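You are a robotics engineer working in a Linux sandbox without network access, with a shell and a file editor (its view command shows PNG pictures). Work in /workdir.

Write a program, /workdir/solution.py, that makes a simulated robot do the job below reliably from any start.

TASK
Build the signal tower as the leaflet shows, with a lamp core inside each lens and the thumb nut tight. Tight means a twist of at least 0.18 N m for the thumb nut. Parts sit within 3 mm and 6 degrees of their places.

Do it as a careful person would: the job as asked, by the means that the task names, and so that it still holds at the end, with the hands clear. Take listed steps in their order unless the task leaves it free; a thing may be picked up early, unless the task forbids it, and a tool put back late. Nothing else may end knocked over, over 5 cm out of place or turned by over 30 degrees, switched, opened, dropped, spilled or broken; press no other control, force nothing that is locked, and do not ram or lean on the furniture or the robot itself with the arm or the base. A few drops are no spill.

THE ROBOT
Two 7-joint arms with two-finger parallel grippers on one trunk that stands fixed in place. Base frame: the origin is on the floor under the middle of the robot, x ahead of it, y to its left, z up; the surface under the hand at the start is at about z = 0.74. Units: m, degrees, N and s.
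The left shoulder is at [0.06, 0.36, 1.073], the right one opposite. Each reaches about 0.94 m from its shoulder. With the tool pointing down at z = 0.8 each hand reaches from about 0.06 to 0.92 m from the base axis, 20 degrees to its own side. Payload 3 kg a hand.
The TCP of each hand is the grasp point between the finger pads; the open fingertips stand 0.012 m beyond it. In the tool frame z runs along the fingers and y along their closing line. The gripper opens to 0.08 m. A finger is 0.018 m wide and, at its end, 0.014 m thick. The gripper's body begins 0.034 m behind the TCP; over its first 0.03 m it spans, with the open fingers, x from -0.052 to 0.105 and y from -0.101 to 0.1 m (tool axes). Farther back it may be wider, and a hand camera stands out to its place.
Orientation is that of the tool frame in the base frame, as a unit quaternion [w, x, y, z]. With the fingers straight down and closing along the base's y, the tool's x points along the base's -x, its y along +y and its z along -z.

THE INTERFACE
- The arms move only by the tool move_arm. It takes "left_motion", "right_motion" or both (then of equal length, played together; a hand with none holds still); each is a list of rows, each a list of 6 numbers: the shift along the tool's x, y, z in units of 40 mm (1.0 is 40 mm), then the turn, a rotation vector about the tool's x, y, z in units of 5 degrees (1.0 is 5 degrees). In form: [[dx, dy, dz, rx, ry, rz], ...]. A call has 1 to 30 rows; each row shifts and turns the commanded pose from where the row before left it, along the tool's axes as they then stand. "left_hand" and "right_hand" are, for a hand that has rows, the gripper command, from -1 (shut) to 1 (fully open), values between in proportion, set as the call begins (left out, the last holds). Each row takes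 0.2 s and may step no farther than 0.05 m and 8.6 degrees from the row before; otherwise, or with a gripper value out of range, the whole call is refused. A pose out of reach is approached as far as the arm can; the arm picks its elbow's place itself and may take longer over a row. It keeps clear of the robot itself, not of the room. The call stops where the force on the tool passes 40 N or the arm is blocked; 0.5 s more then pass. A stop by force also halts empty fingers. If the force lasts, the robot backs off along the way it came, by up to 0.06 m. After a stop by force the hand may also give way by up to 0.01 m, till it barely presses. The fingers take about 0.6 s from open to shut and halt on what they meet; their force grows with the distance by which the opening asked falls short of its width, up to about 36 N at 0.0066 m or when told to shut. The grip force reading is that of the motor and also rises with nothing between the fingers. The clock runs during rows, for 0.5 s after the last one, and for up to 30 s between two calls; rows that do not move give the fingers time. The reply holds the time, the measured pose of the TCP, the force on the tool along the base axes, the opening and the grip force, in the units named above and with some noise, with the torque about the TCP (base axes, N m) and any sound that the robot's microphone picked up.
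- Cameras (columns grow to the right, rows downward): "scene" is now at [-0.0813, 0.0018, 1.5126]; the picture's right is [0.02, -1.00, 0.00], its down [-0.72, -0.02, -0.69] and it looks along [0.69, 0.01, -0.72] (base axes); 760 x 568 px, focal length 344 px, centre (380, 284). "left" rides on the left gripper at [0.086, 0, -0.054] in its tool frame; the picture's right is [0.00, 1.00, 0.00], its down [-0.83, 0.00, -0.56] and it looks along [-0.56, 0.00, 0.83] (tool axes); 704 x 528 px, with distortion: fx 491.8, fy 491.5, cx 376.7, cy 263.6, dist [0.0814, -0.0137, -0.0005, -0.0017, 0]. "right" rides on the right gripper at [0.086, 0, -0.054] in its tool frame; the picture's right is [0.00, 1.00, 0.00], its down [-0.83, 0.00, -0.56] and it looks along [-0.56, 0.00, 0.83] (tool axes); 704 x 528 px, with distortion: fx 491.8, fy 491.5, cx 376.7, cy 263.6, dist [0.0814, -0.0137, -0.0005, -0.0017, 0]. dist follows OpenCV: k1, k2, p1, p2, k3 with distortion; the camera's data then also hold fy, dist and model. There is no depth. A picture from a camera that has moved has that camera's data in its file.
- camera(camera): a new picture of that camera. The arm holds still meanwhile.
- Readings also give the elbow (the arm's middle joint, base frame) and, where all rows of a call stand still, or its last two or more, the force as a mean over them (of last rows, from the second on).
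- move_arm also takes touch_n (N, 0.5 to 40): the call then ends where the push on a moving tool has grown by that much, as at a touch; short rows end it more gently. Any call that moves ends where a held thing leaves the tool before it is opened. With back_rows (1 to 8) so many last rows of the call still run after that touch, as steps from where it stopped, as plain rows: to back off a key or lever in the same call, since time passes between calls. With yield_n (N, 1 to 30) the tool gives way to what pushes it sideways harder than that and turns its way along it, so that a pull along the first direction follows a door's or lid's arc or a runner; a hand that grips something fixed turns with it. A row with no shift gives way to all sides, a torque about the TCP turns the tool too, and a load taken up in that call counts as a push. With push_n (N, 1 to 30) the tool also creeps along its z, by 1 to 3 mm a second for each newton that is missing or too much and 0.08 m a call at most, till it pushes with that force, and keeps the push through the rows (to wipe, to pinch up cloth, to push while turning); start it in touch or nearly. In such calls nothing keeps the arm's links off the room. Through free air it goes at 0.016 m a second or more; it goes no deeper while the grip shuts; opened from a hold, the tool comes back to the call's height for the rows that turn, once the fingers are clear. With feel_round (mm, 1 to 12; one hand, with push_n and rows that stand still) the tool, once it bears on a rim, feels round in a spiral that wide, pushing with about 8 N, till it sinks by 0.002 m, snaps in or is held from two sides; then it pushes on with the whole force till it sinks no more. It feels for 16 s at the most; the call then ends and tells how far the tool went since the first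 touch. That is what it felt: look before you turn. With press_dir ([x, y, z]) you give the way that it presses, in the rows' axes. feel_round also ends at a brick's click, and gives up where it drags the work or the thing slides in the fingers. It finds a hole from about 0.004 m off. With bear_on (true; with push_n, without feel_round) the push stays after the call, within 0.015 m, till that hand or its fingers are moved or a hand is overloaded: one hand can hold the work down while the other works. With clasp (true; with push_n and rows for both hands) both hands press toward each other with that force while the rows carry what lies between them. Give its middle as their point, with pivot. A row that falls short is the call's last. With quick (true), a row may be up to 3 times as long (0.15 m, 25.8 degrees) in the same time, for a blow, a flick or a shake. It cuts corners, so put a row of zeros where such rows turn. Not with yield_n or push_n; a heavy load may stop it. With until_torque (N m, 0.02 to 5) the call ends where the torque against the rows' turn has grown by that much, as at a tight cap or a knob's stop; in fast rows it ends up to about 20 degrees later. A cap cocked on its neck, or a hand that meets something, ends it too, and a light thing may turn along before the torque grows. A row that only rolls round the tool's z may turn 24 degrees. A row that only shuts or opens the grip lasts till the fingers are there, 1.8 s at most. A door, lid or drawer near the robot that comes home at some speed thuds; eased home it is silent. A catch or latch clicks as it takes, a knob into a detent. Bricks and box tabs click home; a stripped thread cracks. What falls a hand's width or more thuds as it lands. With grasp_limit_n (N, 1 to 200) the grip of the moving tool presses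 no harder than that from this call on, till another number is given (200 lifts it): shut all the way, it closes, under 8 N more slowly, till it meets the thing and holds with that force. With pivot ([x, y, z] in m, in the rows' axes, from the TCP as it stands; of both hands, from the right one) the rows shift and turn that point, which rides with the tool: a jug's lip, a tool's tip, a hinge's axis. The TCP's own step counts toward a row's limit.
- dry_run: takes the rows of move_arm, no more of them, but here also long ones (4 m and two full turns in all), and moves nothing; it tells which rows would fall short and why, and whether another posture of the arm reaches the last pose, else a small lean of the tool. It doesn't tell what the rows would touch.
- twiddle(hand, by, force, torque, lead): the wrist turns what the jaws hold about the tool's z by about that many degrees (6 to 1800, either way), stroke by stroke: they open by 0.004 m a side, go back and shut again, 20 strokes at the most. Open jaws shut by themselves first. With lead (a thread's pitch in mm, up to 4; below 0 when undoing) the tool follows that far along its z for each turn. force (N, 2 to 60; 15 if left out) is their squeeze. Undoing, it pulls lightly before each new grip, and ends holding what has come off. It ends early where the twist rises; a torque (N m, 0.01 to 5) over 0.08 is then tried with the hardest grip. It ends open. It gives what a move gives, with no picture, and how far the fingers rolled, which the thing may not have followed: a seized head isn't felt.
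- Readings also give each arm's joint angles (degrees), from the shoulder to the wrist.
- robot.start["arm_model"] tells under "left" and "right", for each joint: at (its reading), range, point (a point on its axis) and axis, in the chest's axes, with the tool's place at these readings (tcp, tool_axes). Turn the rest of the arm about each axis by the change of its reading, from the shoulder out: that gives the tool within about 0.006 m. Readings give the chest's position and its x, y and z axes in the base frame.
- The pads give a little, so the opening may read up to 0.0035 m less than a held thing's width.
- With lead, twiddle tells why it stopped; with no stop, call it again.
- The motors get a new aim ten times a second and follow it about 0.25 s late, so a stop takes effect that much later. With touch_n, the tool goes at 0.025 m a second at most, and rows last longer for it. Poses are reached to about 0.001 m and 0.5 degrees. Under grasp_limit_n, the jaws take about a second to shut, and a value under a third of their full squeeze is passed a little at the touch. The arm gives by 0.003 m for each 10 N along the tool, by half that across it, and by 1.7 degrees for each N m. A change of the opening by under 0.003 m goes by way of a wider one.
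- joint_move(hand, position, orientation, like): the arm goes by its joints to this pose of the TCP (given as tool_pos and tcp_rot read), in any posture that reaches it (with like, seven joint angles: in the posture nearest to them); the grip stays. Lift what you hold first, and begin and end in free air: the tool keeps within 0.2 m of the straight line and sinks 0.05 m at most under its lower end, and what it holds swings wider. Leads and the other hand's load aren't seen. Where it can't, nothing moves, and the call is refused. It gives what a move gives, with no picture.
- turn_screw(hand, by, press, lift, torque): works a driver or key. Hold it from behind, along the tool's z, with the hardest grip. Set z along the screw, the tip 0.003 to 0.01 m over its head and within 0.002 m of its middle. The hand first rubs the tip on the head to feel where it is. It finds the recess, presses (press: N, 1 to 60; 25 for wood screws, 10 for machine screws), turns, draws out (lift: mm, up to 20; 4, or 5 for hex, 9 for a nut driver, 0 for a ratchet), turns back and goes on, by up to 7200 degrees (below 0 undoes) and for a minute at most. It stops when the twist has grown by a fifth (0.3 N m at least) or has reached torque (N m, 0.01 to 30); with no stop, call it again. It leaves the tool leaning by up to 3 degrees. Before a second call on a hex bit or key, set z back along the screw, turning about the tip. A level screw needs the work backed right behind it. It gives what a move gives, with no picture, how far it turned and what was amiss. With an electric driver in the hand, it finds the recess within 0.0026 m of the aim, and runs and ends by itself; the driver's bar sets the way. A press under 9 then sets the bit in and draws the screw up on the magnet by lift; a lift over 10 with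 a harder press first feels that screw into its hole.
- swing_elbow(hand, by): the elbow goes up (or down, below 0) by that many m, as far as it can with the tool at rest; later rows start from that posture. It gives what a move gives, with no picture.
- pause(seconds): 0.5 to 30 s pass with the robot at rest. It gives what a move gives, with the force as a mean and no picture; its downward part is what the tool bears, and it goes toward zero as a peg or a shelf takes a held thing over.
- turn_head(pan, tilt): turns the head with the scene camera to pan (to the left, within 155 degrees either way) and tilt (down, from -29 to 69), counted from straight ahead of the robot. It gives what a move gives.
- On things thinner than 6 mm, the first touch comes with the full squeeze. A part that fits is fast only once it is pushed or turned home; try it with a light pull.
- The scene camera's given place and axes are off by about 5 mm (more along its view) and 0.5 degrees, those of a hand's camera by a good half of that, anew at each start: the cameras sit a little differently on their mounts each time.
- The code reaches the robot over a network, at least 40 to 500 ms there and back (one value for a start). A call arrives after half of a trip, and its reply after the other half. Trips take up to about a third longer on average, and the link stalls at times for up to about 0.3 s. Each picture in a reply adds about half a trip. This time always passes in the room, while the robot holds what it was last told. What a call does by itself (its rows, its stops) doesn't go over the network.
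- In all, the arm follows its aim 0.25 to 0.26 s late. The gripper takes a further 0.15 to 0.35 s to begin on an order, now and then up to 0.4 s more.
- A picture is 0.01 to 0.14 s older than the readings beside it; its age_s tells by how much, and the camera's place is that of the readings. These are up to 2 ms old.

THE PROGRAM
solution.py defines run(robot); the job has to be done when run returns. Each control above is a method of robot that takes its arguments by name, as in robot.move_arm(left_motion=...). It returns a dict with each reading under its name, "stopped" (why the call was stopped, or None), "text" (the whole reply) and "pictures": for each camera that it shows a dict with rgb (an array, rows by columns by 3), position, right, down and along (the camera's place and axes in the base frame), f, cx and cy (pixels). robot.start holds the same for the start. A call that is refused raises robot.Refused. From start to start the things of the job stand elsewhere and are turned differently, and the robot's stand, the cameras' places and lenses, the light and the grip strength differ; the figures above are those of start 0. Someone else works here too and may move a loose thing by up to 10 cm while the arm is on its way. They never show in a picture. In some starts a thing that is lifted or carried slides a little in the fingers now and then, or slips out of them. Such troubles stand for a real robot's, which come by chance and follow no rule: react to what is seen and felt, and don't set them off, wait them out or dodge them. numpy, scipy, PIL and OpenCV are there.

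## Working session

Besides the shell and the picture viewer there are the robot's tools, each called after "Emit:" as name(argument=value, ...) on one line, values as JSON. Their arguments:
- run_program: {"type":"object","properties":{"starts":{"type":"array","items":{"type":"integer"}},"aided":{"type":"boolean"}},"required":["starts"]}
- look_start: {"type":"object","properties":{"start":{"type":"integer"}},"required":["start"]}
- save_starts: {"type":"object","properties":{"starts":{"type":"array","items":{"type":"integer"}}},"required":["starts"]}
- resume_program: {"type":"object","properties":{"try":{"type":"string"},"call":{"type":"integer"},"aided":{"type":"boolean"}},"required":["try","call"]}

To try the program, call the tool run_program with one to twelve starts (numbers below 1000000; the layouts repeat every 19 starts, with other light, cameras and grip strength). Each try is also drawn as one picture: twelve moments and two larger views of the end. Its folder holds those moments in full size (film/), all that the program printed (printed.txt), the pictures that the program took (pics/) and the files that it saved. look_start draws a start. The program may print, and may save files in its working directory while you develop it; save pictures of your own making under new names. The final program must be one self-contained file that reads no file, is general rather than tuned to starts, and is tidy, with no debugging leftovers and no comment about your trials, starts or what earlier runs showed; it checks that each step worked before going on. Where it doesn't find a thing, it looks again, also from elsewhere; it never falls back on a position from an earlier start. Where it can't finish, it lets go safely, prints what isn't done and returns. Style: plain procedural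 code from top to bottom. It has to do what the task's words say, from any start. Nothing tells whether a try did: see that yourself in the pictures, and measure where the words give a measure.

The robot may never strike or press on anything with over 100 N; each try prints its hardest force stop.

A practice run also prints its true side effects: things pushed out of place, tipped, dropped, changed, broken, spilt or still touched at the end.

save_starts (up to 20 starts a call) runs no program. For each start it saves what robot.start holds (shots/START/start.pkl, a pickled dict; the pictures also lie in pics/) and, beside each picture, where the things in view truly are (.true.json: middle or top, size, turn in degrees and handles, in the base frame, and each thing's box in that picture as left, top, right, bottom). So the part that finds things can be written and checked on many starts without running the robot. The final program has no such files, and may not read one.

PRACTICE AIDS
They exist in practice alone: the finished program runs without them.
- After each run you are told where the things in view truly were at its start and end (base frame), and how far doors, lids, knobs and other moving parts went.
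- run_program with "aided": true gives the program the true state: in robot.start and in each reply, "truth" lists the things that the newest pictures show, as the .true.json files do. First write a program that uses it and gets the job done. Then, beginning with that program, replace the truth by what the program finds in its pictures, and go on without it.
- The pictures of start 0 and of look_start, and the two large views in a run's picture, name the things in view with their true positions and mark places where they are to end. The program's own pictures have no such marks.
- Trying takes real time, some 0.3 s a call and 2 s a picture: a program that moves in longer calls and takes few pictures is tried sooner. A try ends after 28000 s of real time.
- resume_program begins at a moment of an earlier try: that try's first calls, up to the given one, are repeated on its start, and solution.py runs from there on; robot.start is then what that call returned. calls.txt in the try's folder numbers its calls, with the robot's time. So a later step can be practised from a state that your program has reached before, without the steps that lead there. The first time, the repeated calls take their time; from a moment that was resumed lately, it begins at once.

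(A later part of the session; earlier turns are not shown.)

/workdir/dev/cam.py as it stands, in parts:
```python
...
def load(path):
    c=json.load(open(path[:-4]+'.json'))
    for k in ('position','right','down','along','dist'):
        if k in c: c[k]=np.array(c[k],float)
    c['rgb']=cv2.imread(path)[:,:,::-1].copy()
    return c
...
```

View /tmp/a.png

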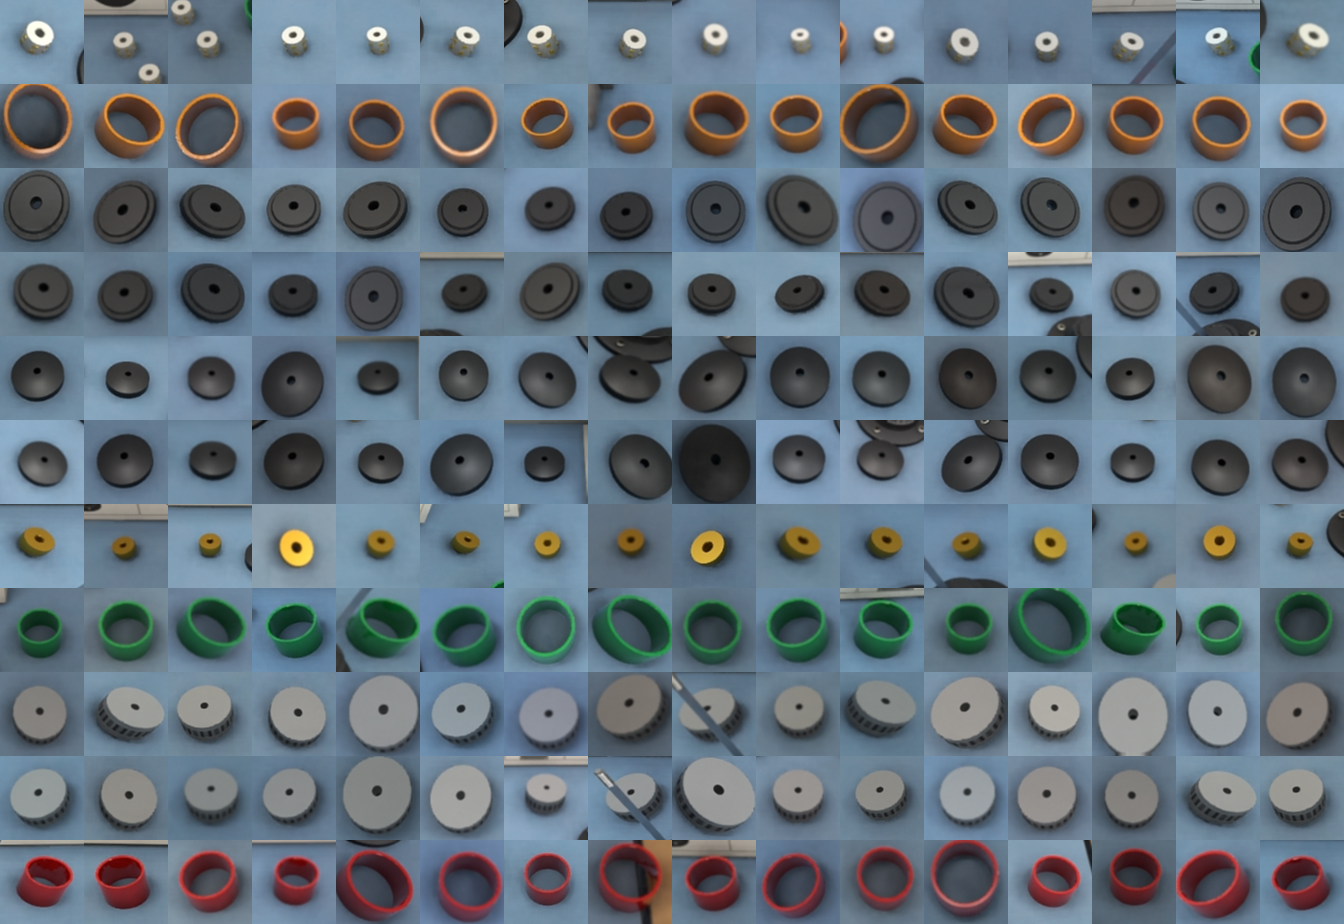

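```bash
mkdir -p /workdir/src; cd /workdir; cat > src/10_head.py <<'EOF'
"""Builds the signal tower: threads the parts on the rod in the leaflet's order and tightens the nut.

All parts are round, so each is found and measured by fitting its drawn outline to the edges in
the hand cameras' pictures. Lengths are in metres and angles in degrees, unless marked otherwise.
"""
import cv2
import numpy as np
from scipy.ndimage import gaussian_filter1d, maximum_filter
from scipy.optimize import least_squares
from scipy.spatial.transform import Rotation

MM = 0.001
UP = np.array([0.0, 0.0, 1.0])
HANDS = ("left", "right")

# The hand camera on its mount, in the tool frame (columns: right, down, along).
CAMERA_AT = np.array([0.0862, 0.0, -0.0542])
CAMERA_AXES = np.array([[0.0, -0.82693, -0.56231], [1.0, 0.0, 0.0], [0.0, -0.56231, 0.82693]])
TABLE_BLUE = np.array([103.0, 125.0, 146.0])

# Shapes in mm, as circles (radius, height over the underside): those that make the outline,
# and those that show on top.
LENS = {"outline": [(25, 0), (25, 30)], "marks": [(22, 30)], "face": (22, 25, 30)}
SHAPES = {
    "lamp core": {"colour": "white", "outline": [(10.5, 0), (10.5, 23)], "marks": [(4.0, 23)], "face": (5, 10, 23)},
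    "green lens": {"colour": "green", **LENS},
    "orange lens": {"colour": "amber", **LENS},
    "red lens": {"colour": "red", **LENS},
    "divider disc": {"colour": "black", "outline": [(25.5, 3), (25.5, 11), (20, 14)], "marks": [(4.0, 14)],
                     "face": (6, 24, 12)},
    "buzzer": {"colour": "grey", "outline": [(25, 3), (25, 25)], "marks": [(3.8, 25)], "face": (6, 24, 25)},
    "top cover": {"colour": "black", "outline": [(25, 0), (25, 8), (17, 12), (6, 14)], "marks": [(3.5, 14)],
                  "face": (6, 24, 10)},
    "thumb nut": {"colour": "amber", "outline": [(13, 5), (13, 16)], "marks": [(3.3, 16)], "face": (5, 12, 16)},
    "base": {"colour": "black", "outline": [(46, 0), (46, 6), (25, 35.5)], "marks": [], "face": (8, 44, 7)},
}
EOF
cat > src/20_vision.py <<'EOF'


# ---------------------------------------------------------------- pictures

def turn(axis, degrees):
    return Rotation.from_euler(axis, degrees, degrees=True).as_matrix()


def colour_masks(rgb):
    """One mask for each colour of the job, from a picture that is balanced on the table."""
    hsv = cv2.cvtColor(cv2.GaussianBlur(rgb, (0, 0), 0.8), cv2.COLOR_RGB2HSV)
    hue, sat, val = hsv[..., 0], hsv[..., 1], hsv[..., 2]
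    blue = (hue > 185) & (hue < 240)
    masks = {"table": blue & (sat > 0.17) & (sat < 0.55) & (val > 62),
             "green": (hue > 90) & (hue < 175) & (sat > 0.35),
             "amber": (hue > 16) & (hue < 62) & (sat > 0.38),
             "red": ((hue > 325) | (hue < 14)) & (sat > 0.35),
             "white": (sat < 0.17) & (val > 135),
             "grey": (sat < 0.15) & (val > 80) & (val < 175),
             "black": ((sat < 0.17) & (val < 105)) | ((sat < 0.4) & (val < 55))}
    return {name: mask.astype(np.float32) for name, mask in masks.items()}


def remount(view, mount):
    """The view as it is with the camera shifted and turned on its mount."""
    at, axes = view["given"]
    return {**view, "at": at + axes @ mount[:3], "axes": axes @ Rotation.from_rotvec(mount[3:]).as_matrix()}


def make_view(picture, mount):
    rgb = picture["rgb"].astype(np.float32)
    blue = (rgb[..., 2] > 1.15 * rgb[..., 0]) & (rgb[..., 2] > 1.04 * rgb[..., 1]) & (rgb[..., 2] > 60)
    if blue.mean() > 0.03:
        rgb *= (TABLE_BLUE / np.median(rgb[blue], axis=0)).astype(np.float32)
    at = np.array(picture["position"], float)
    axes = Rotation.from_matrix(np.array([picture["right"], picture["down"], picture["along"]]).T).as_matrix()
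    tool_axes = axes @ CAMERA_AXES.T
    view = {"rgb": rgb, "masks": colour_masks(rgb), "given": (at, axes),
            "tool": (at - tool_axes @ CAMERA_AT, tool_axes),
            "focal": np.array([picture["f"], picture.get("fy", picture["f"])]),
            "centre": np.array([picture["cx"], picture["cy"]]), "dist": picture.get("dist", np.zeros(5))}
    return remount(view, mount)


def project(view, points):
    local = (points - view["at"]) @ view["axes"]
    depth = np.maximum(local[..., 2], 1e-3)
    x, y = np.clip(local[..., 0] / depth, -1.5, 1.5), np.clip(local[..., 1] / depth, -1.5, 1.5)
    k1, k2, p1, p2, k3 = view["dist"]
    r2 = x * x + y * y
    gain = 1 + r2 * (k1 + r2 * (k2 + r2 * k3))
    bent = np.stack([x * gain + 2 * p1 * x * y + p2 * (r2 + 2 * x * x),
                     y * gain + p1 * (r2 + 2 * y * y) + 2 * p2 * x * y], axis=-1)
    return bent * view["focal"] + view["centre"]


def sample(image, pixels):
    """The image at a 2-d array of pixel places; zero outside."""
    pixels = pixels.astype(np.float32)
    return cv2.remap(image, pixels[..., 0], pixels[..., 1], cv2.INTER_LINEAR)


def in_picture(view, pixels, margin=4):
    size = np.array(view["rgb"].shape[1::-1])
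    return np.all((pixels > margin) & (pixels < size - 1 - margin), axis=-1)


# ---------------------------------------------------------------- fitting shapes to edges

def circle(radius, height, count):
    angle = np.arange(count) * 2 * np.pi / count
    return np.stack([radius * np.cos(angle), radius * np.sin(angle), np.full(count, height)], axis=1) * MM


def normals_of(start, end):
    step = end - start
    return np.stack([step[:, 1], -step[:, 0]], axis=1) / np.maximum(np.linalg.norm(step, axis=1), 1e-9)[:, None]


def outline_points(view, circles, pose, count=72):
    """Points of a round body that lie on its outline in the picture, and the outward normals there."""
    points = np.concatenate([circle(radius, height, 96) for radius, height in circles])
    pixels = project(view, pose[0] + points @ pose[1].T)
    hull = cv2.convexHull(pixels.astype(np.float32), clockwise=False, returnPoints=False).ravel()
    after = np.roll(hull, -1)
    ends = np.concatenate([[0], np.cumsum(np.linalg.norm(pixels[after] - pixels[hull], axis=1))])
    where = np.interp((np.arange(count) + 0.5) * ends[-1] / count, ends, np.arange(len(ends)))
    side = np.minimum(where.astype(int), len(hull) - 1)
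    share = (where - side)[:, None]
    first, second = hull[side], after[side]
    return points[first] * (1 - share) + points[second] * share, normals_of(pixels[first], pixels[second])


def mark_points(view, points, pose):
    """The points of a circle, and its normals in the picture."""
    pixels = project(view, pose[0] + points @ pose[1].T)
    return points, normals_of(np.roll(pixels, 1, axis=0), np.roll(pixels, -1, axis=0))


def find_edges(view, pixels, normals, reach, colour=None):
    """The best edge along each normal within reach pixels, and its strength.

    With a colour, edges that have it on the inside and not on the outside are preferred."""
    steps = np.arange(-np.ceil(reach) - 3, np.ceil(reach) + 3.01, 0.5)
    lines = pixels[:, None] + steps[None, :, None] * normals[:, None]
    slope = 2 * np.linalg.norm(gaussian_filter1d(sample(view["rgb"], lines), 1.5, axis=1, order=1), axis=2)
    merit = np.sqrt(slope) * np.exp(-0.5 * (steps / reach) ** 2) * in_picture(view, lines)
    if colour:
        member = sample(view["masks"][colour], lines)
        merit *= (0.4 + np.roll(member, 5, axis=1)) * (1.4 - np.roll(member, -5, axis=1))
    merit *= (slope >= np.roll(slope, 1, axis=1)) & (slope >= np.roll(slope, -1, axis=1))
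    rows, best = np.arange(len(pixels)), merit[:, 6:-6].argmax(axis=1) + 6
    before, peak, after = (slope[rows, best + shift] for shift in (-1, 0, 1))
    offset = steps[best] + np.clip(0.25 * (before - after) / np.minimum(before - 2 * peak + after, -1e-6), -0.5, 0.5)
    return pixels + offset[:, None] * normals, peak * (merit[rows, best] > 0)


def match(view, pose, points, normals, reach, colour=None):
    """Pairs points of a body with edges in the picture."""
    edges, strength = find_edges(view, project(view, pose[0] + points @ pose[1].T), normals, reach, colour)
    return {"points": points, "normals": normals, "edges": edges, "weight": np.clip((strength - 1.5) / 4, 0, 1)}


def misfit(view, pose, pairs):
    pixels = project(view, pose[0] + pairs["points"] @ pose[1].T)
    return np.sum((pixels - pairs["edges"]) * pairs["normals"], axis=1)


def agreement(view, pose, pairs, within=1.2):
    """The share of the points in the picture that lie on a clear edge."""
    shown = in_picture(view, project(view, pose[0] + pairs["points"] @ pose[1].T))
    good = (np.abs(misfit(view, pose, pairs)) < within) & (pairs["weight"] > 0.3) & shown
    return good.sum() / max(shown.sum(), 0.6 * len(shown))


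def solve(residuals, spread, values, scale):
    """Robust least squares over values that are counted in units of their prior spread."""
    def damped(x):
        errors, weights = residuals(x * spread)
        return np.concatenate([weights * scale * np.sign(errors) * np.sqrt(np.log1p((errors / scale) ** 2)), x])
    return least_squares(damped, values / spread, max_nfev=12).x * spread


def shifted(pose, change):
    return pose[0] + change[:3], Rotation.from_rotvec(change[3:6]).as_matrix() @ pose[1]


def match_shape(view, shape, pose, reach):
    pairs = [match(view, pose, *outline_points(view, shape["outline"], pose), reach, shape["colour"])]
    for radius, height in shape["marks"]:
        points = circle(radius, height, 48 if radius > 10 else 16)
        pairs.append(match(view, pose, *mark_points(view, points, pose), min(reach, 4)))
    return pairs


def fit_shape(views, name, pose, freedom, reach):
    """Fits a part's pose (middle of its underside, axes) to the views, starting within reach (m).

    Each row of freedom is one way in which the pose may change (shift, turn in radians), as long
    as it is likely to. Returns the pose and how well its outline and its marks then agree."""
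    shape, values = SHAPES[name], np.zeros(len(freedom))
    pixels = reach * views[0]["focal"][0] / np.linalg.norm(pose[0] - views[0]["at"])
    for window in np.geomspace(max(pixels, 3.0), 1.5, 5):
        now = shifted(pose, values @ freedom)
        found = [(view, pairs) for view in views for pairs in match_shape(view, shape, now, window)]
        weights = np.concatenate([pairs["weight"] for _, pairs in found])

        def residuals(x):
            trial = shifted(pose, x @ freedom)
            return np.concatenate([misfit(view, trial, pairs) for view, pairs in found]), weights
        values = solve(residuals, np.ones(len(freedom)), values, max(0.5, window / 4))
    now = shifted(pose, values @ freedom)
    scores = np.mean([[agreement(view, now, pairs) for pairs in match_shape(view, shape, now, 2.5)]
                      for view in views], axis=0)
    return now, scores[0], scores[-1]


def freedom_of(flat, height=0.0, tilt=0.0):
    return np.diag([flat, flat, height, np.radians(tilt), np.radians(tilt), 0.0])[[flat > 0] * 2 + [height > 0]
                                                                                  + [tilt > 0] * 2 + [False]]


# ---------------------------------------------------------------- finding parts on the table

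def flat_grid(low, high, step, height):
    x, y = np.meshgrid(np.arange(low[0], high[0], step), np.arange(low[1], high[1], step), indexing="ij")
    return np.stack([x, y, np.full_like(x, height)], axis=-1)


def ring_kernel(inner, outer):
    steps = np.arange(-np.ceil(outer), np.ceil(outer) + 1)
    distance = np.hypot(*np.meshgrid(steps, steps))
    kernel = np.clip(outer + 0.5 - distance, 0, 1) * np.clip(distance - inner + 0.5, 0, 1)
    return (kernel / kernel.sum()).astype(np.float32)


def colour_contrast(view, name, pose):
    """How much of the part's top has its colour, and how much of the band round its outline has."""
    shape = SHAPES[name]
    inner, outer, height = shape["face"]
    mask = view["masks"][shape["colour"]]
    face = np.concatenate([circle(radius, height, 24) for radius in np.linspace(inner, outer, 4)[1:3]])
    band, _ = outline_points(view, [(radius + 4, level) for radius, level in shape["outline"]], pose)
    return [float(sample(mask, project(view, pose[0] + points @ pose[1].T)[None]).mean()) for points in (face, band)]


def detect(view, name, table_z, low, high):
    """Upright parts of one kind between the corners low and high, as (score, place), best first."""
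    shape, step = SHAPES[name], 2.0
    inner, outer, height = shape["face"]
    grid = flat_grid(np.array(low) - 0.06, np.array(high) + 0.06, step * MM, table_z + height * MM)
    pixels = project(view, grid)
    own, table = sample(view["masks"][shape["colour"]], pixels), sample(view["masks"]["table"], pixels)
    around = ring_kernel((outer + 4) / step, (outer + 12) / step)
    fill = cv2.filter2D(own, -1, ring_kernel(inner / step, outer / step))
    merit = (fill - 0.7 * cv2.filter2D(own, -1, around)) * (cv2.filter2D(table, -1, around) > 0.2)
    inside = np.all((grid[..., :2] >= low) & (grid[..., :2] <= high), axis=-1)
    peaks = np.argwhere((merit == maximum_filter(merit, int(outer / step) + 3)) & (merit > 0.4) & inside)
    found = []
    for row, column in sorted(peaks, key=lambda peak: -merit[tuple(peak)])[:8]:
        start = np.array([*grid[row, column, :2], table_z])
        pose, outline, marks = fit_shape([view], name, (start, np.eye(3)), freedom_of(0.01, 0.002), 0.004)
        face, band = colour_contrast(view, name, pose)
        score = (0.7 * outline + 0.3 * marks) * min(1.0, face / 0.8) * min(1.0, 1.3 - band)
        if score > 0.45 and all(np.linalg.norm(pose[0] - place) > 0.012 for _, place in found):
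            found.append((score, pose[0]))
    return sorted(found, key=lambda item: -item[0])
EOF
cat > dev/lib.py <<'EOF'
import glob, json, pickle, time, sys, os
_src=''.join(open(f).read() for f in sorted(glob.glob('/workdir/src/[0-9]*.py')))
exec(compile(_src,'/workdir/dev/_all.py','exec')); open('/workdir/dev/_all.py','w').write(_src)
np.set_printoptions(precision=4,suppress=True,linewidth=170)
def loadpic(path):
    c=json.load(open(path[:-4]+'.json')); c['rgb']=cv2.imread(path)[:,:,::-1].copy(); return c
def loadview(path,mount=np.zeros(6)): return make_view(loadpic(path),np.array(mount,float))
def draw(view,items,crop=None,scale=1,size=None):
    """items: (name,pose)"""
    im=np.clip(view['rgb'],0,255); im=(255*(im/255)**0.75).astype(np.uint8)
    x0=y0=0
    if crop is not None:
        uv=project(view,items[0][1][0]+items[0][1][1][:,2]*0.012); r=int(crop*492/np.linalg.norm(items[0][1][0]-view['at']))
        x0,y0=int(uv[0])-r,int(uv[1])-r
        im=cv2.warpAffine(im,np.float32([[1,0,-x0],[0,1,-y0]]),(2*r,2*r)); scale=size/(2*r)
    im=cv2.resize(im,None,fx=scale,fy=scale,interpolation=cv2.INTER_CUBIC) if size is None else cv2.resize(im,(size,size),interpolation=cv2.INTER_CUBIC)
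    for name,pose in items:
        for pr in match_shape(view,SHAPES[name],pose,2.5):
            uv=project(view,pose[0]+pr['points']@pose[1].T); e=misfit(view,pose,pr)
            for p,d,w in zip(uv,e,pr['weight']):
                q=((p-[x0,y0]+0.5)*scale-0.5)
                cv2.circle(im,(int(q[0]*16),int(q[1]*16)),14,(255,255,0) if abs(d)<1.2 and w>0.3 else (255,0,255),-1,cv2.LINE_AA,4)
    return im[::-1,::-1,::-1].copy()
def sheet(ims,cols,path='/tmp/a.png'):
    ims=list(ims)
    while len(ims)%cols: ims.append(ims[0]*0)
    cv2.imwrite(path,np.vstack([np.hstack(ims[i:i+cols]) for i in range(0,len(ims),cols)]))
def label(im,t):
    for i,l in enumerate(str(t).split('\n')): cv2.putText(im,l,(3,12+13*i),0,0.4,(0,255,255),1)
    return im
EOF
cat > dev/t_detect.py <<'EOF'
exec(open('/workdir/dev/lib.py').read())
import collections
stat=collections.defaultdict(list); t0=time.time()
for i in range(int(sys.argv[1]),int(sys.argv[2])):
    s=pickle.load(open(f'shots/{i}/start.pkl','rb'))
    T={}
    for c in ['scene','left','right']:
        for t in json.load(open(f'shots/{i}/pics/000_{c}.true.json'))['things']: T[tuple(t['centre'])]=t
    bs=[]
    for h in HANDS:
        v=make_view(s['pictures'][h],np.zeros(6)); hit=set()
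        for name in SHAPES:
            for sc,p in detect(v,name,0.74,(0.4,-0.55),(0.95,0.7)):
                if name=='base': bs.append((round(sc,2),p[:2].round(3).tolist())); continue
                k=min(T,key=lambda k:np.linalg.norm(np.array(k[:2])-p[:2])); d=np.linalg.norm(np.array(k[:2])-p[:2])
                tn=T[k]['name'] if d<0.015 else 'none'
                stat[(name,tn)].append(sc)
                if tn==name: hit.add(k)
                elif tn=='none' and sc>0.6: print(i,h,'false',name,round(sc,2),p)
        for k,t in T.items():
            if t['name'] in SHAPES and k not in hit:
                uv=project(v,np.array(k))
                if 35<uv[0]<670 and 35<uv[1]<390: print(i,h,'miss',t['name'],k,uv.round())
    print(i,bs,[ (k[:2],t['yaw']) for k,t in T.items() if t['name']=='leaflet']) if i<19 else None
for k in sorted(stat): print(k,len(stat[k]),np.percentile(stat[k],[0,10,50,100]).round(2))
print(time.time()-t0)
EOF
python3 dev/t_detect.py 0 39
```

```text
Still running in the background as job /tmp/bash_jobs.1000/aa39d0cc9fe4 (pid 1651).
```

```bash
cd /workdir; cat /tmp/bash_jobs.1000/aa39d0cc9fe4/stdout | head -50; kill -- -$(cat /tmp/bash_jobs.1000/aa39d0cc9fe4/pid); timeout 200 python3 -m cProfile -s tottime dev/t_detect.py 0 1 | head -40
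```

```text
0 [(np.float64(0.47), [0.654, 0.077]), (np.float64(0.47), [0.646, 0.077]), (np.float64(0.46), [0.835, -0.049])] [((0.869, 0.075), -90.0)]
('buzzer', 'buzzer') 1 [0.92 0.92 0.92 0.92]
('divider disc', 'divider disc') 2 [0.92 0.93 0.96 1.  ]
('divider disc', 'none') 2 [0.47 0.47 0.48 0.5 ]
('divider disc', 'top cover') 1 [0.89 0.89 0.89 0.89]
('green lens', 'green lens') 1 [0.67 0.67 0.67 0.67]
('lamp core', 'lamp core') 3 [0.93 0.93 0.94 0.94]
('orange lens', 'orange lens') 1 [0.8 0.8 0.8 0.8]
('thumb nut', 'thumb nut') 2 [0.88 0.88 0.89 0.89]
('top cover', 'divider disc') 2 [0.87 0.87 0.88 0.89]
('top cover', 'none') 3 [0.47 0.48 0.51 0.54]
('top cover', 'top cover') 1 [1. 1. 1. 1.]
33.78426265716553
         3357739 function calls (3336038 primitive calls) in 37.596 seconds

   Ordered by: internal time

   ncalls  tottime  percall  cumtime  percall filename:lineno(function)
    35222    6.906    0.000   10.019    0.000 _all.py:81(project)
    17602    1.932    0.000    1.932    0.000 _all.py:180(shifted)
       54    1.563    0.029    1.563    0.029 {filter2D}
    32980    1.486    0.000   10.741    0.000 _all.py:160(misfit)
    38262    1.352    0.000    1.482    0.000 shape_base.py:380(stack)
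    70269    1.208    0.000    1.208    0.000 {method 'reduce' of 'numpy.ufunc' objects}
    17128    1.138    0.000   14.389    0.001 _all.py:174(damped)
    72340    0.820    0.000    0.820    0.000 _methods.py:98(_clip)
     3887    0.769    0.000    1.843    0.000 _decomp_svd.py:16(svd)
      395    0.739    0.002   23.111    0.059 trf.py:415(trf_no_bounds)
    17128    0.649    0.000   13.246    0.001 _all.py:204(residuals)
     1000    0.580    0.001    0.580    0.001 {method 'read' of '_io.BufferedReader' objects}
     4282    0.570    0.000   15.001    0.004 _numdiff.py:278(approx_derivative)
    23189    0.536    0.000    0.998    0.000 _linalg.py:2623(norm)
     1580    0.471    0.000    0.471    0.000 {remap}
    91/88    0.463    0.005    0.547    0.006 {built-in method _imp.create_dynamic}
     4282    0.442    0.000   12.447    0.003 _numdiff.py:663(_dense_difference)
    72340    0.416    0.000    1.679    0.000 fromnumeric.py:2241(clip)
      912    0.412    0.000    1.913    0.002 _all.py:136(find_edges)
       18    0.351    0.019   33.503    1.861 _all.py:243(detect)
    34238    0.325    0.000    0.325    0.000 {method 'dot' of 'numpy.ndarray' objects}
    33077    0.298    0.000    0.722    0.000 fromnumeric.py:69(_wrapreduction)
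```

```bash
cd /workdir; (timeout 900 python3 dev/t_detect.py 0 39 > /tmp/det.txt 2>&1 &) ; sleep 2; cat > src/30_arm.py <<'EOF'


# ---------------------------------------------------------------- the arm's shape and room to move

def tool_axes(heading, lean):
    """The tool with its camera toward heading; a lean tips the fingers that way and the camera up."""
    return turn("z", heading) @ turn("y", -lean) @ np.diag([1.0, -1.0, -1.0])


def forward(job, hand, joints):
    """The tool's place and axes for these joint angles, and each joint's point and axis."""
    model = job["arm_model"][hand]
    points, axes = np.array(model["point"]) + job["chest"], np.array(model["axis"])
    turns = Rotation.from_rotvec(axes * np.radians(joints - model["at"])[:, None]).as_matrix()
    rotation, shift = np.eye(3), np.zeros(3)
    for index, joint in enumerate(turns):
        pivot = rotation @ points[index] + shift
        axes[index] = rotation @ axes[index]
        rotation = rotation @ joint
        shift = pivot - rotation @ points[index]
        points[index] = pivot
    return rotation @ (model["tcp"] + job["chest"]) + shift, rotation @ np.array(model["tool_axes"]).T, points, axes


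def inverse(job, hand, place, axes, joints):
    """Joint angles near the given ones that reach a pose with the elbow up, or None."""
    for _ in range(25):
        at, now, points, lines = forward(job, hand, joints)
        error = np.concatenate([place - at, 0.3 * Rotation.from_matrix(axes @ now.T).as_rotvec()])
        if np.linalg.norm(error) < 0.002:
            return joints
        slopes = np.vstack([np.cross(lines, at - points).T, 0.3 * lines.T]) * [1, 1, 0, 1, 1, 1, 1]
        step = np.degrees(slopes.T @ np.linalg.solve(slopes @ slopes.T + 3e-4 * np.eye(6), error))
        joints = joints + step * min(1.0, 25 / np.abs(step).max())
    return None


def posture(job, hand, place, axes):
    """Joint angles for a pose, well inside the joints' ranges and with the wrist bent, or None."""
    model = job["arm_model"][hand]
    offset = place - job["chest"] - model["point"][0]
    joints = np.array([np.degrees(np.arctan2(offset[1], offset[0])) * model["axis"][0][2], 35, 0, 100, 0, 45, 0])
    _, plain, _, lines = forward(job, hand, joints)
    swing = Rotation.align_vectors([plain[:, 2]], [axes[:, 2]])[0].as_matrix()
    joints[6] = np.degrees(Rotation.from_matrix(swing @ axes @ plain.T).as_rotvec() @ lines[6])
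    joints = inverse(job, hand, place, axes, joints)
    if joints is None:
        return None
    low, high = np.array(model["range"]).T
    joints[6] = (joints[6] - (low[6] + high[6]) / 2 + 180) % 360 - 180 + (low[6] + high[6]) / 2
    usable = np.all((joints > low + 14) & (joints < high - 14)) and joints[3] > 35 and joints[5] > 14
    return joints if usable else None


def box_distance(points, middle, half):
    excess = np.abs(points - middle) - half
    return np.linalg.norm(np.maximum(excess, 0), axis=-1) + np.minimum(excess.max(axis=-1), 0)


def bar_distance(points, start, end, radius):
    line = end - start
    share = np.clip((points - start) @ line / (line @ line), 0, 1)
    return np.linalg.norm(points - start - share[:, None] * line, axis=1) - radius


def hand_clearance(cloud, place, axes, opening):
    """The least distance between the obstacle points and the gripper."""
    local = (cloud - place) @ axes / MM
    local = local[np.linalg.norm(local - [0, 0, -70], axis=1) < 170]
    if len(local) == 0:
        return 0.05
    local[:, 1] = np.abs(local[:, 1])
    side = opening / MM / 2
    boxes = np.array([[0, side + 7, 1, 9, 7, 11], [0, side + 17, -22, 11, 10, 12], [0, 0, -70, 21, 101, 36],
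                      [-38, 0, -65, 14, 17, 20], [90, 0, -65, 18, 15, 17], [55, 0, -82, 30, 8, 15],
                      [0, 40, -125, 45, 50, 20]])
    return min(box_distance(local[:, None], boxes[:, :3], boxes[:, 3:]).min() * MM, 0.05)


def arm_clearance(job, hand, cloud, joints):
    """The least distance between the obstacle points and the wrist or the forearm."""
    place, axes, points, lines = forward(job, hand, joints)
    wrist, elbow, blade = points[4], points[3], 0.065 * lines[5]
    bars = [(place - 0.15 * axes[:, 2], place - 0.25 * axes[:, 2], 0.048), (wrist, place - 0.2 * axes[:, 2], 0.05),
            (wrist - blade, wrist + blade, 0.055), (wrist - blade, elbow, 0.05), (wrist + blade, elbow, 0.05)]
    return min(bar_distance(cloud, *bar).min() for bar in bars)


def body_points(place, radius, height):
    """Points on the side and the top of an upright cylinder (mm)."""
    rings = [circle(radius, level, max(4, int(radius))) for level in np.linspace(0, height, int(height / 8) + 2)]
    return place + np.concatenate(rings + [circle(radius / 2, height, 8)])


def obstacles(job, but=None):
    """Points on all that the arm must keep off, except one loose part."""
    foot = job["tower"]
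    clouds = [job["surroundings"], body_points(foot, 47, 10), body_points(foot, 26, job["stack"] / MM),
              body_points(foot, 3, ROD_TOP / MM)]
    for part in job["loose"]:
        if part is not but:
            clouds.append(body_points(part["place"], *np.max(SHAPES[part["name"]]["outline"], axis=0)))
    return np.concatenate(clouds)


# ---------------------------------------------------------------- moving

def command(job, control, **arguments):
    reply = getattr(job["robot"], control)(**arguments)
    job["now"] = reply
    return reply


def look(job, hand):
    return make_view(job["robot"].camera(camera=hand)["pictures"][hand], job["mount"][hand])


def tool_pose(job, hand):
    w, x, y, z = job["now"][hand + "_tcp_rot"]
    return np.array(job["now"][hand + "_tool_pos"]), Rotation.from_quat([x, y, z, w]).as_matrix()


def rows_between(start, end, step):
    rotation = Rotation.from_matrix(start[1].T @ end[1]).as_rotvec()
    count = int(max(np.linalg.norm(end[0] - start[0]) / step, np.degrees(np.linalg.norm(rotation)) / 8)) + 1
    rows = []
    for index in range(count):
        axes = start[1] @ Rotation.from_rotvec(rotation * index / count).as_matrix()
        shift = axes.T @ (end[0] - start[0]) / count
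        rows.append(np.concatenate([shift / 0.04, np.degrees(rotation) / count / 5]).tolist())
    return rows


def follow(job, hand, poses, step=0.04, opening=None, **options):
    """Moves the tool through the poses; returns whether it got to the end without a stop."""
    path = [tool_pose(job, hand)] + list(poses)
    rows = [row for start, end in zip(path, path[1:]) for row in rows_between(start, end, step)]
    if opening is not None:
        options[hand + "_hand"] = float(np.clip(opening / 0.04 - 1, -1, 1))
    for first in range(0, len(rows), 30):
        if command(job, "move_arm", **{hand + "_motion": rows[first:first + 30]}, **options)["stopped"]:
            return False
    return True


def shift_by(job, hand, shift, **options):
    place, axes = tool_pose(job, hand)
    return follow(job, hand, [(place + shift, axes)], **options)


def settle(job, hand, place, axes, within=0.6 * MM, tries=4):
    """Closes in on a pose by the readings; returns the distance that is left."""
    for attempt in range(tries + 1):
        at, now = tool_pose(job, hand)
        left = np.linalg.norm((place - at) * [1, 1, 0.6])
        askew = np.degrees(Rotation.from_matrix(axes @ now.T).magnitude()) > 0.45
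        if (left < within and not askew) or attempt == tries:
            return left
        if not follow(job, hand, [(at + (place - at) * (1.0 if left > 0.002 else 0.8), axes if askew else now)], 0.02):
            return np.inf


def set_grip(job, hand, opening, force=GRIP_FORCE):
    """Sets the opening (0 grips); returns the opening that the fingers reach."""
    order = {hand + "_motion": [[0.0] * 6], hand + "_hand": float(np.clip(opening / 0.04 - 1, -1, 1))}
    return command(job, "move_arm", grasp_limit_n=force, **order)[hand + "_finger_gap"]


def crossing(job, hand, place, axes, level):
    """Poses at one height from over the tool to over a place, turning as the joints would."""
    at, now = tool_pose(job, hand)
    first = np.array(job["now"][hand + "_joint angles"])
    last = posture(job, hand, place, axes)
    if last is None:
        last = inverse(job, hand, place, axes, first)
    if last is None:
        raise Trouble("a pose is out of reach")
    shares = np.linspace(0, 1, int(np.abs(last - first).max() / 25) + 3)
    turned = [forward(job, hand, first + (last - first) * share)[1] for share in shares[1:-1]]
    return [(np.append(at[:2] + (place[:2] - at[:2]) * share, level), between)
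            for share, between in zip(shares, [now] + turned + [axes])]


def travel(job, hand, place, axes, opening=None):
    """Goes up, across above the rod and down to a pose, with the other arm out of the way."""
    other = HANDS[hand == "left"]
    if job["working"] == other:
        park(job, other)
    job["working"] = hand
    cloud = obstacles(job)
    lowest = job["tower"][2] + ROD_TOP + 0.05
    for level in max(lowest, min(place[2], tool_pose(job, hand)[0][2])) + np.array([0.0, 0.04, 0.09]):
        path = crossing(job, hand, place, axes, level)
        if min(hand_clearance(cloud, *pose, 0.08) for pose in path) > 0.015:
            break
    if tool_pose(job, hand)[0][2] > level:
        path[0] = tool_pose(job, hand)
    if place[2] > level:
        path.pop()
    if not follow(job, hand, path + [(place, axes)], opening=opening):
        raise Trouble("the %s arm was stopped on its way" % hand)


def park(job, hand):
    side = 1 if hand == "left" else -1
    job["working"] = hand
    travel(job, hand, np.array([0.46, 0.42 * side + 0.5 * job["tower"][1], job["tower"][2] + 0.34]), tool_axes(180, 0))
    job["working"] = None
EOF
cat >> src/10_head.py <<'EOF'

ROD_TOP = 0.190
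GRIP_FORCE = 20.0


class Trouble(Exception):
    """A step could not be done."""
EOF
cat > src/40_survey.py <<'EOF'


# ---------------------------------------------------------------- the survey

def overview(job, stations):
    """Pictures from high over the table, by both hands; a station is (x, y of the left, y of the right, lean)."""
    views = []
    for x, left_y, right_y, lean in stations:
        for hand, y in zip(HANDS, (left_y, right_y)):
            job["working"] = hand
            travel(job, hand, np.array([x, y, job["tower"][2] + 0.37]), tool_axes(180, lean))
            views.append((hand, look(job, hand)))
    return views


def cluster(sightings, radius):
    """Groups (name, score, place) by place; each group is (place, summed score by name)."""
    groups = []
    for name, score, place in sorted(sightings, key=lambda item: -item[1]):
        near = [group for group in groups if np.linalg.norm(group[0][:2] - place[:2]) < radius]
        if not near:
            groups.append((place, {}))
        scores = (near or groups[-1:])[0][1]
        scores[name] = scores.get(name, 0.0) + score
    return groups
EOF
cat > dev/r_collect.py <<'EOF'

def run(robot):
    job={"robot":robot,"now":robot.start,"arm_model":robot.start["arm_model"],"chest":np.array(robot.start["chest position"]),
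         "mount":{h:np.zeros(6) for h in HANDS},"tower":np.array([0.65,0.05,0.74]),"stack":0.04,"loose":[],"surroundings":np.zeros((0,3)),"working":None}
    import time
    t0=time.process_time()
    views=overview(job,[(0.47,0.33,-0.12,0),(0.62,0.30,-0.16,15)])
    S=[('base',s,p) for h,v in views for s,p in detect(v,'base',0.74,(0.5,-0.3),(0.78,0.4))]
    G=cluster(S,0.02); print(G,time.process_time()-t0)
    job['tower']=np.append(max(G,key=lambda g:g[1]['base'])[0][:2],0.74)
    T=robot.start['truth']
    for h in HANDS: park(job,h)
    for h,sg in (('left',1),('right',-1)):
        for hd,ln in ((180+35*sg,0),(180-50*sg,0),(180-135*sg,0),(-80*sg,62),(40*sg,62)):
            p=job['tower']+[0,0,0.21]; R=tool_axes(hd,ln)
            q=posture(job,h,p,R)
            if q is None: print(h,hd,ln,'no posture'); continue
            travel(job,h,p,R); look(job,h)
            print(h,hd,ln,q.round(),job['now'][h+'_joint angles'],((tool_pose(job,h)[0]-p)*1000).round(1),job['now']['time'])
    if abs(job['tower'][0]-0.648)<0.01 and abs(job['tower'][1]-0.075)<0.01:
      for xy,h in (((0.742,0.351),'left'),((0.608,0.356),'left'),((0.6,0.247),'left'),((0.567,-0.239),'right'),((0.70,-0.115),'right'),((0.749,0.004),'right')):
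        for hd,ln,z in ((180,0,0.80),(180 if h=='left' else 215,-30,0.80)):
            travel(job,h,np.array([xy[0]+(-0.03 if ln else 0),xy[1]+(-0.02 if ln and h=='right' else 0),z]),tool_axes(hd,ln)); look(job,h)
EOF
cat src/[0-9]*.py dev/r_collect.py > solution.py; sleep 200; cat /tmp/det.txt
```

```text
0 [(0.54, [0.654, 0.077]), (0.48, [0.646, 0.077])] [((0.869, 0.075), -90.0)]
1 [(0.85, [0.752, 0.122]), (0.69, [0.752, 0.13])] []
2 [(0.96, [0.647, -0.03]), (0.49, [0.646, -0.025])] []
3 left miss green lens (0.598, 0.024, 0.755) [128. 189.]
3 [(0.72, [0.696, 0.067])] [((0.919, 0.075), -90.0)]
4 [(0.58, [0.693, 0.134]), (0.68, [0.698, 0.124])] []
5 [(0.82, [0.653, 0.02]), (0.68, [0.645, 0.024])] []
6 [(0.68, [0.654, 0.122])] []
7 [(0.5, [0.646, 0.074])] [((0.849, 0.133), -93.0)]
8 [] []
9 left miss top cover (0.633, 0.152, 0.747) [115. 278.]
9 [(0.56, [0.699, 0.128])] []
10 [(0.69, [0.653, -0.03]), (0.56, [0.651, -0.028])] [((0.875, -0.021), -90.0)]
11 [(0.78, [0.701, 0.172])] []
12 [(0.47, [0.652, -0.127])] []
13 [(0.75, [0.656, 0.125])] [((0.869, 0.108), -90.0)]
14 [(0.76, [0.704, 0.125]), (0.75, [0.702, 0.125])] []
15 [(0.8, [0.652, 0.07]), (0.58, [0.656, 0.074])] []
16 [(0.52, [0.874, 0.662]), (0.49, [0.649, 0.076])] []
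17 [(0.69, [0.65, 0.122]), (0.97, [0.651, 0.131])] []
18 [(0.46, [0.645, 0.121])] [((0.849, 0.022), -89.0)]
22 left false lamp core 0.64 [ 0.8382 -0.0293  0.7397]
22 right false lamp core 0.62 [0.8382 0.1994 0.7398]
('buzzer', 'buzzer') 39 [0.46 0.64 0.87 0.95]
('buzzer', 'divider disc') 2 [0.65 0.67 0.74 0.82]
('buzzer', 'none') 24 [0.45 0.45 0.48 0.58]
('divider disc', 'divider disc') 77 [0.46 0.94 1.   1.  ]
('divider disc', 'none') 28 [0.45 0.46 0.51 0.58]
('divider disc', 'orange lens') 1 [0.52 0.52 0.52 0.52]
('divider disc', 'top cover') 42 [0.52 0.69 0.86 1.  ]
('green lens', 'green lens') 43 [0.52 0.66 0.77 0.95]
('lamp core', 'lamp core') 129 [0.57 0.83 0.91 0.97]
('lamp core', 'none') 40 [0.45 0.45 0.48 0.64]
('orange lens', 'orange lens') 35 [0.69 0.8  0.93 0.97]
('red lens', 'red lens') 38 [0.48 0.72 0.92 0.97]
('thumb nut', 'none') 3 [0.46 0.47 0.47 0.49]
('thumb nut', 'thumb nut') 50 [0.46 0.79 0.89 0.99]
('top cover', 'divider disc') 77 [0.46 0.74 0.85 0.98]
('top cover', 'none') 20 [0.45 0.46 0.51 0.59]
('top cover', 'top cover') 41 [0.81 0.98 1.   1.  ]
153.79753971099854
```

Emit:
run_program(starts=[0], aided=true)

```text
start 0: the program ran to its end; ended at 165 s after 61 calls; force stops 0; side effects: none; picture: runs/006_start0/film.png
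truly, at the start (base frame, m): lamp core middle [0.744, -0.081, 0.752], turned -97.0 degrees; green lens middle [0.742, -0.179, 0.755], turned -166.0 degrees; divider disc middle [0.516, -0.022, 0.747], turned 69.0 degrees; lamp core middle [0.683, 0.151, 0.752], turned -84.0 degrees; orange lens middle [0.6, 0.247, 0.755], turned 71.0 degrees; divider disc middle [0.608, 0.356, 0.747], turned 28.0 degrees; lamp core middle [0.7, -0.115, 0.752], turned 169.0 degrees; red lens middle [0.563, 0.131, 0.755], turned -158.0 degrees; buzzer middle [0.567, -0.239, 0.752], turned -88.0 degrees; top cover middle [0.742, 0.351, 0.747], turned -153.0 degrees; thumb nut middle [0.749, 0.004, 0.748], turned 0.0 degrees; black plug middle [0.683, 0.467, 0.747], turned -90.0 degrees; black lead middle [0.571, 0.494, 0.743]; black plug middle [0.683, 0.521, 0.747], turned -90.0 degrees; leaflet middle [0.869, 0.075, 0.883], turned -90.0 degrees
truly, at the end (base frame, m): lamp core middle [0.744, -0.081, 0.752], turned -97.0 degrees; green lens middle [0.742, -0.179, 0.755], turned -166.0 degrees; divider disc middle [0.516, -0.022, 0.747], turned 69.0 degrees; lamp core middle [0.683, 0.151, 0.752], turned -84.0 degrees; orange lens middle [0.6, 0.247, 0.755], turned 71.0 degrees; divider disc middle [0.608, 0.356, 0.747], turned 28.0 degrees; red lens middle [0.563, 0.131, 0.755], turned -158.0 degrees; buzzer middle [0.567, -0.239, 0.752], turned -88.0 degrees; top cover middle [0.742, 0.351, 0.747], turned -153.0 degrees; thumb nut middle [0.749, 0.004, 0.748], turned 0.0 degrees; leaflet middle [0.869, 0.075, 0.883], turned -90.0 degrees; black lead middle [0.571, 0.494, 0.743]; white lead middle [0.571, 0.602, 0.743]; black plug middle [0.683, 0.467, 0.747], turned -90.0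 degrees; black plug middle [0.683, 0.521, 0.747], turned -90.0 degrees; white plug middle [0.682, 0.575, 0.747], turned -90.0 degrees
[(array([0.65492389, 0.07749609, 0.73526888]), {'base': np.float64(1.6388888888888888)})] 0.973172388
left 215 0 [ 25.  26.   0. 101.   0.  53.  60.] [14.0, 26.9, 12.9, 100.3, -7.1, 53.5, 64.6] [ 1.1 -0.7 -0.3] 22.6
left 130 0 [ 25.  26.   0. 101.   0.  53. -25.] [4.3, 28.5, 24.2, 99.7, -14.0, 55.1, -16.0] [0.5 0.  0.8] 27.7
left 45 0 [  25.   26.    0.  101.    0.   53. -110.] [-7.8, 31.7, 38.3, 100.2, -23.3, 56.3, -95.4] [-1.5  2.   0. ] 32.8
left -80 62 [ 16.  24.   0. 114.  88.  53.  49.] [-13.7, 27.9, 33.1, 114.2, 77.1, 41.7, 51.1] [ 1.6 -0.5  1.4] 42.8
left 40 62 [ 37.  27.   0. 109. -78.  62. -50.] [21.7, 29.1, 18.6, 107.9, -83.8, 68.6, -48.9] [ 0.2 -3.2 -1.2] 53.3
right 145 0 [36. 41.  0. 76. -0. 63. 71.] [26.6, 41.4, 13.9, 75.9, -10.6, 63.8, 76.5] [-2.3  0.6  3.9] 63.8
right 230 0 [ 36.  41.   0.  76.  -0.  63. -14.] [16.7, 44.9, 28.2, 74.6, -21.4, 65.8, -3.4] [ 0.5 -0.8  0.5] 68.8
right 315 0 [ 36.  41.   0.  76.  -0.  63. -99.] [9.3, 48.4, 39.7, 74.8, -30.7, 67.5, -83.9] [-0.3 -1.1 -1.9] 73.8
right 80 62 [ 31.  33.   0. 101.  94.  42.  55.] [-6.1, 42.4, 46.1, 101.6, 70.1, 21.7, 59.2] [ 0.7 -0.9 -0.9] 83.5
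right -40 62 [ 49.  44.   0.  81. -67.  73. -59.] [38.9, 45.0, 14.1, 80.5, -75.6, 78.9, -57.1] [-0.5 -1.3  2. ] 93.4
```

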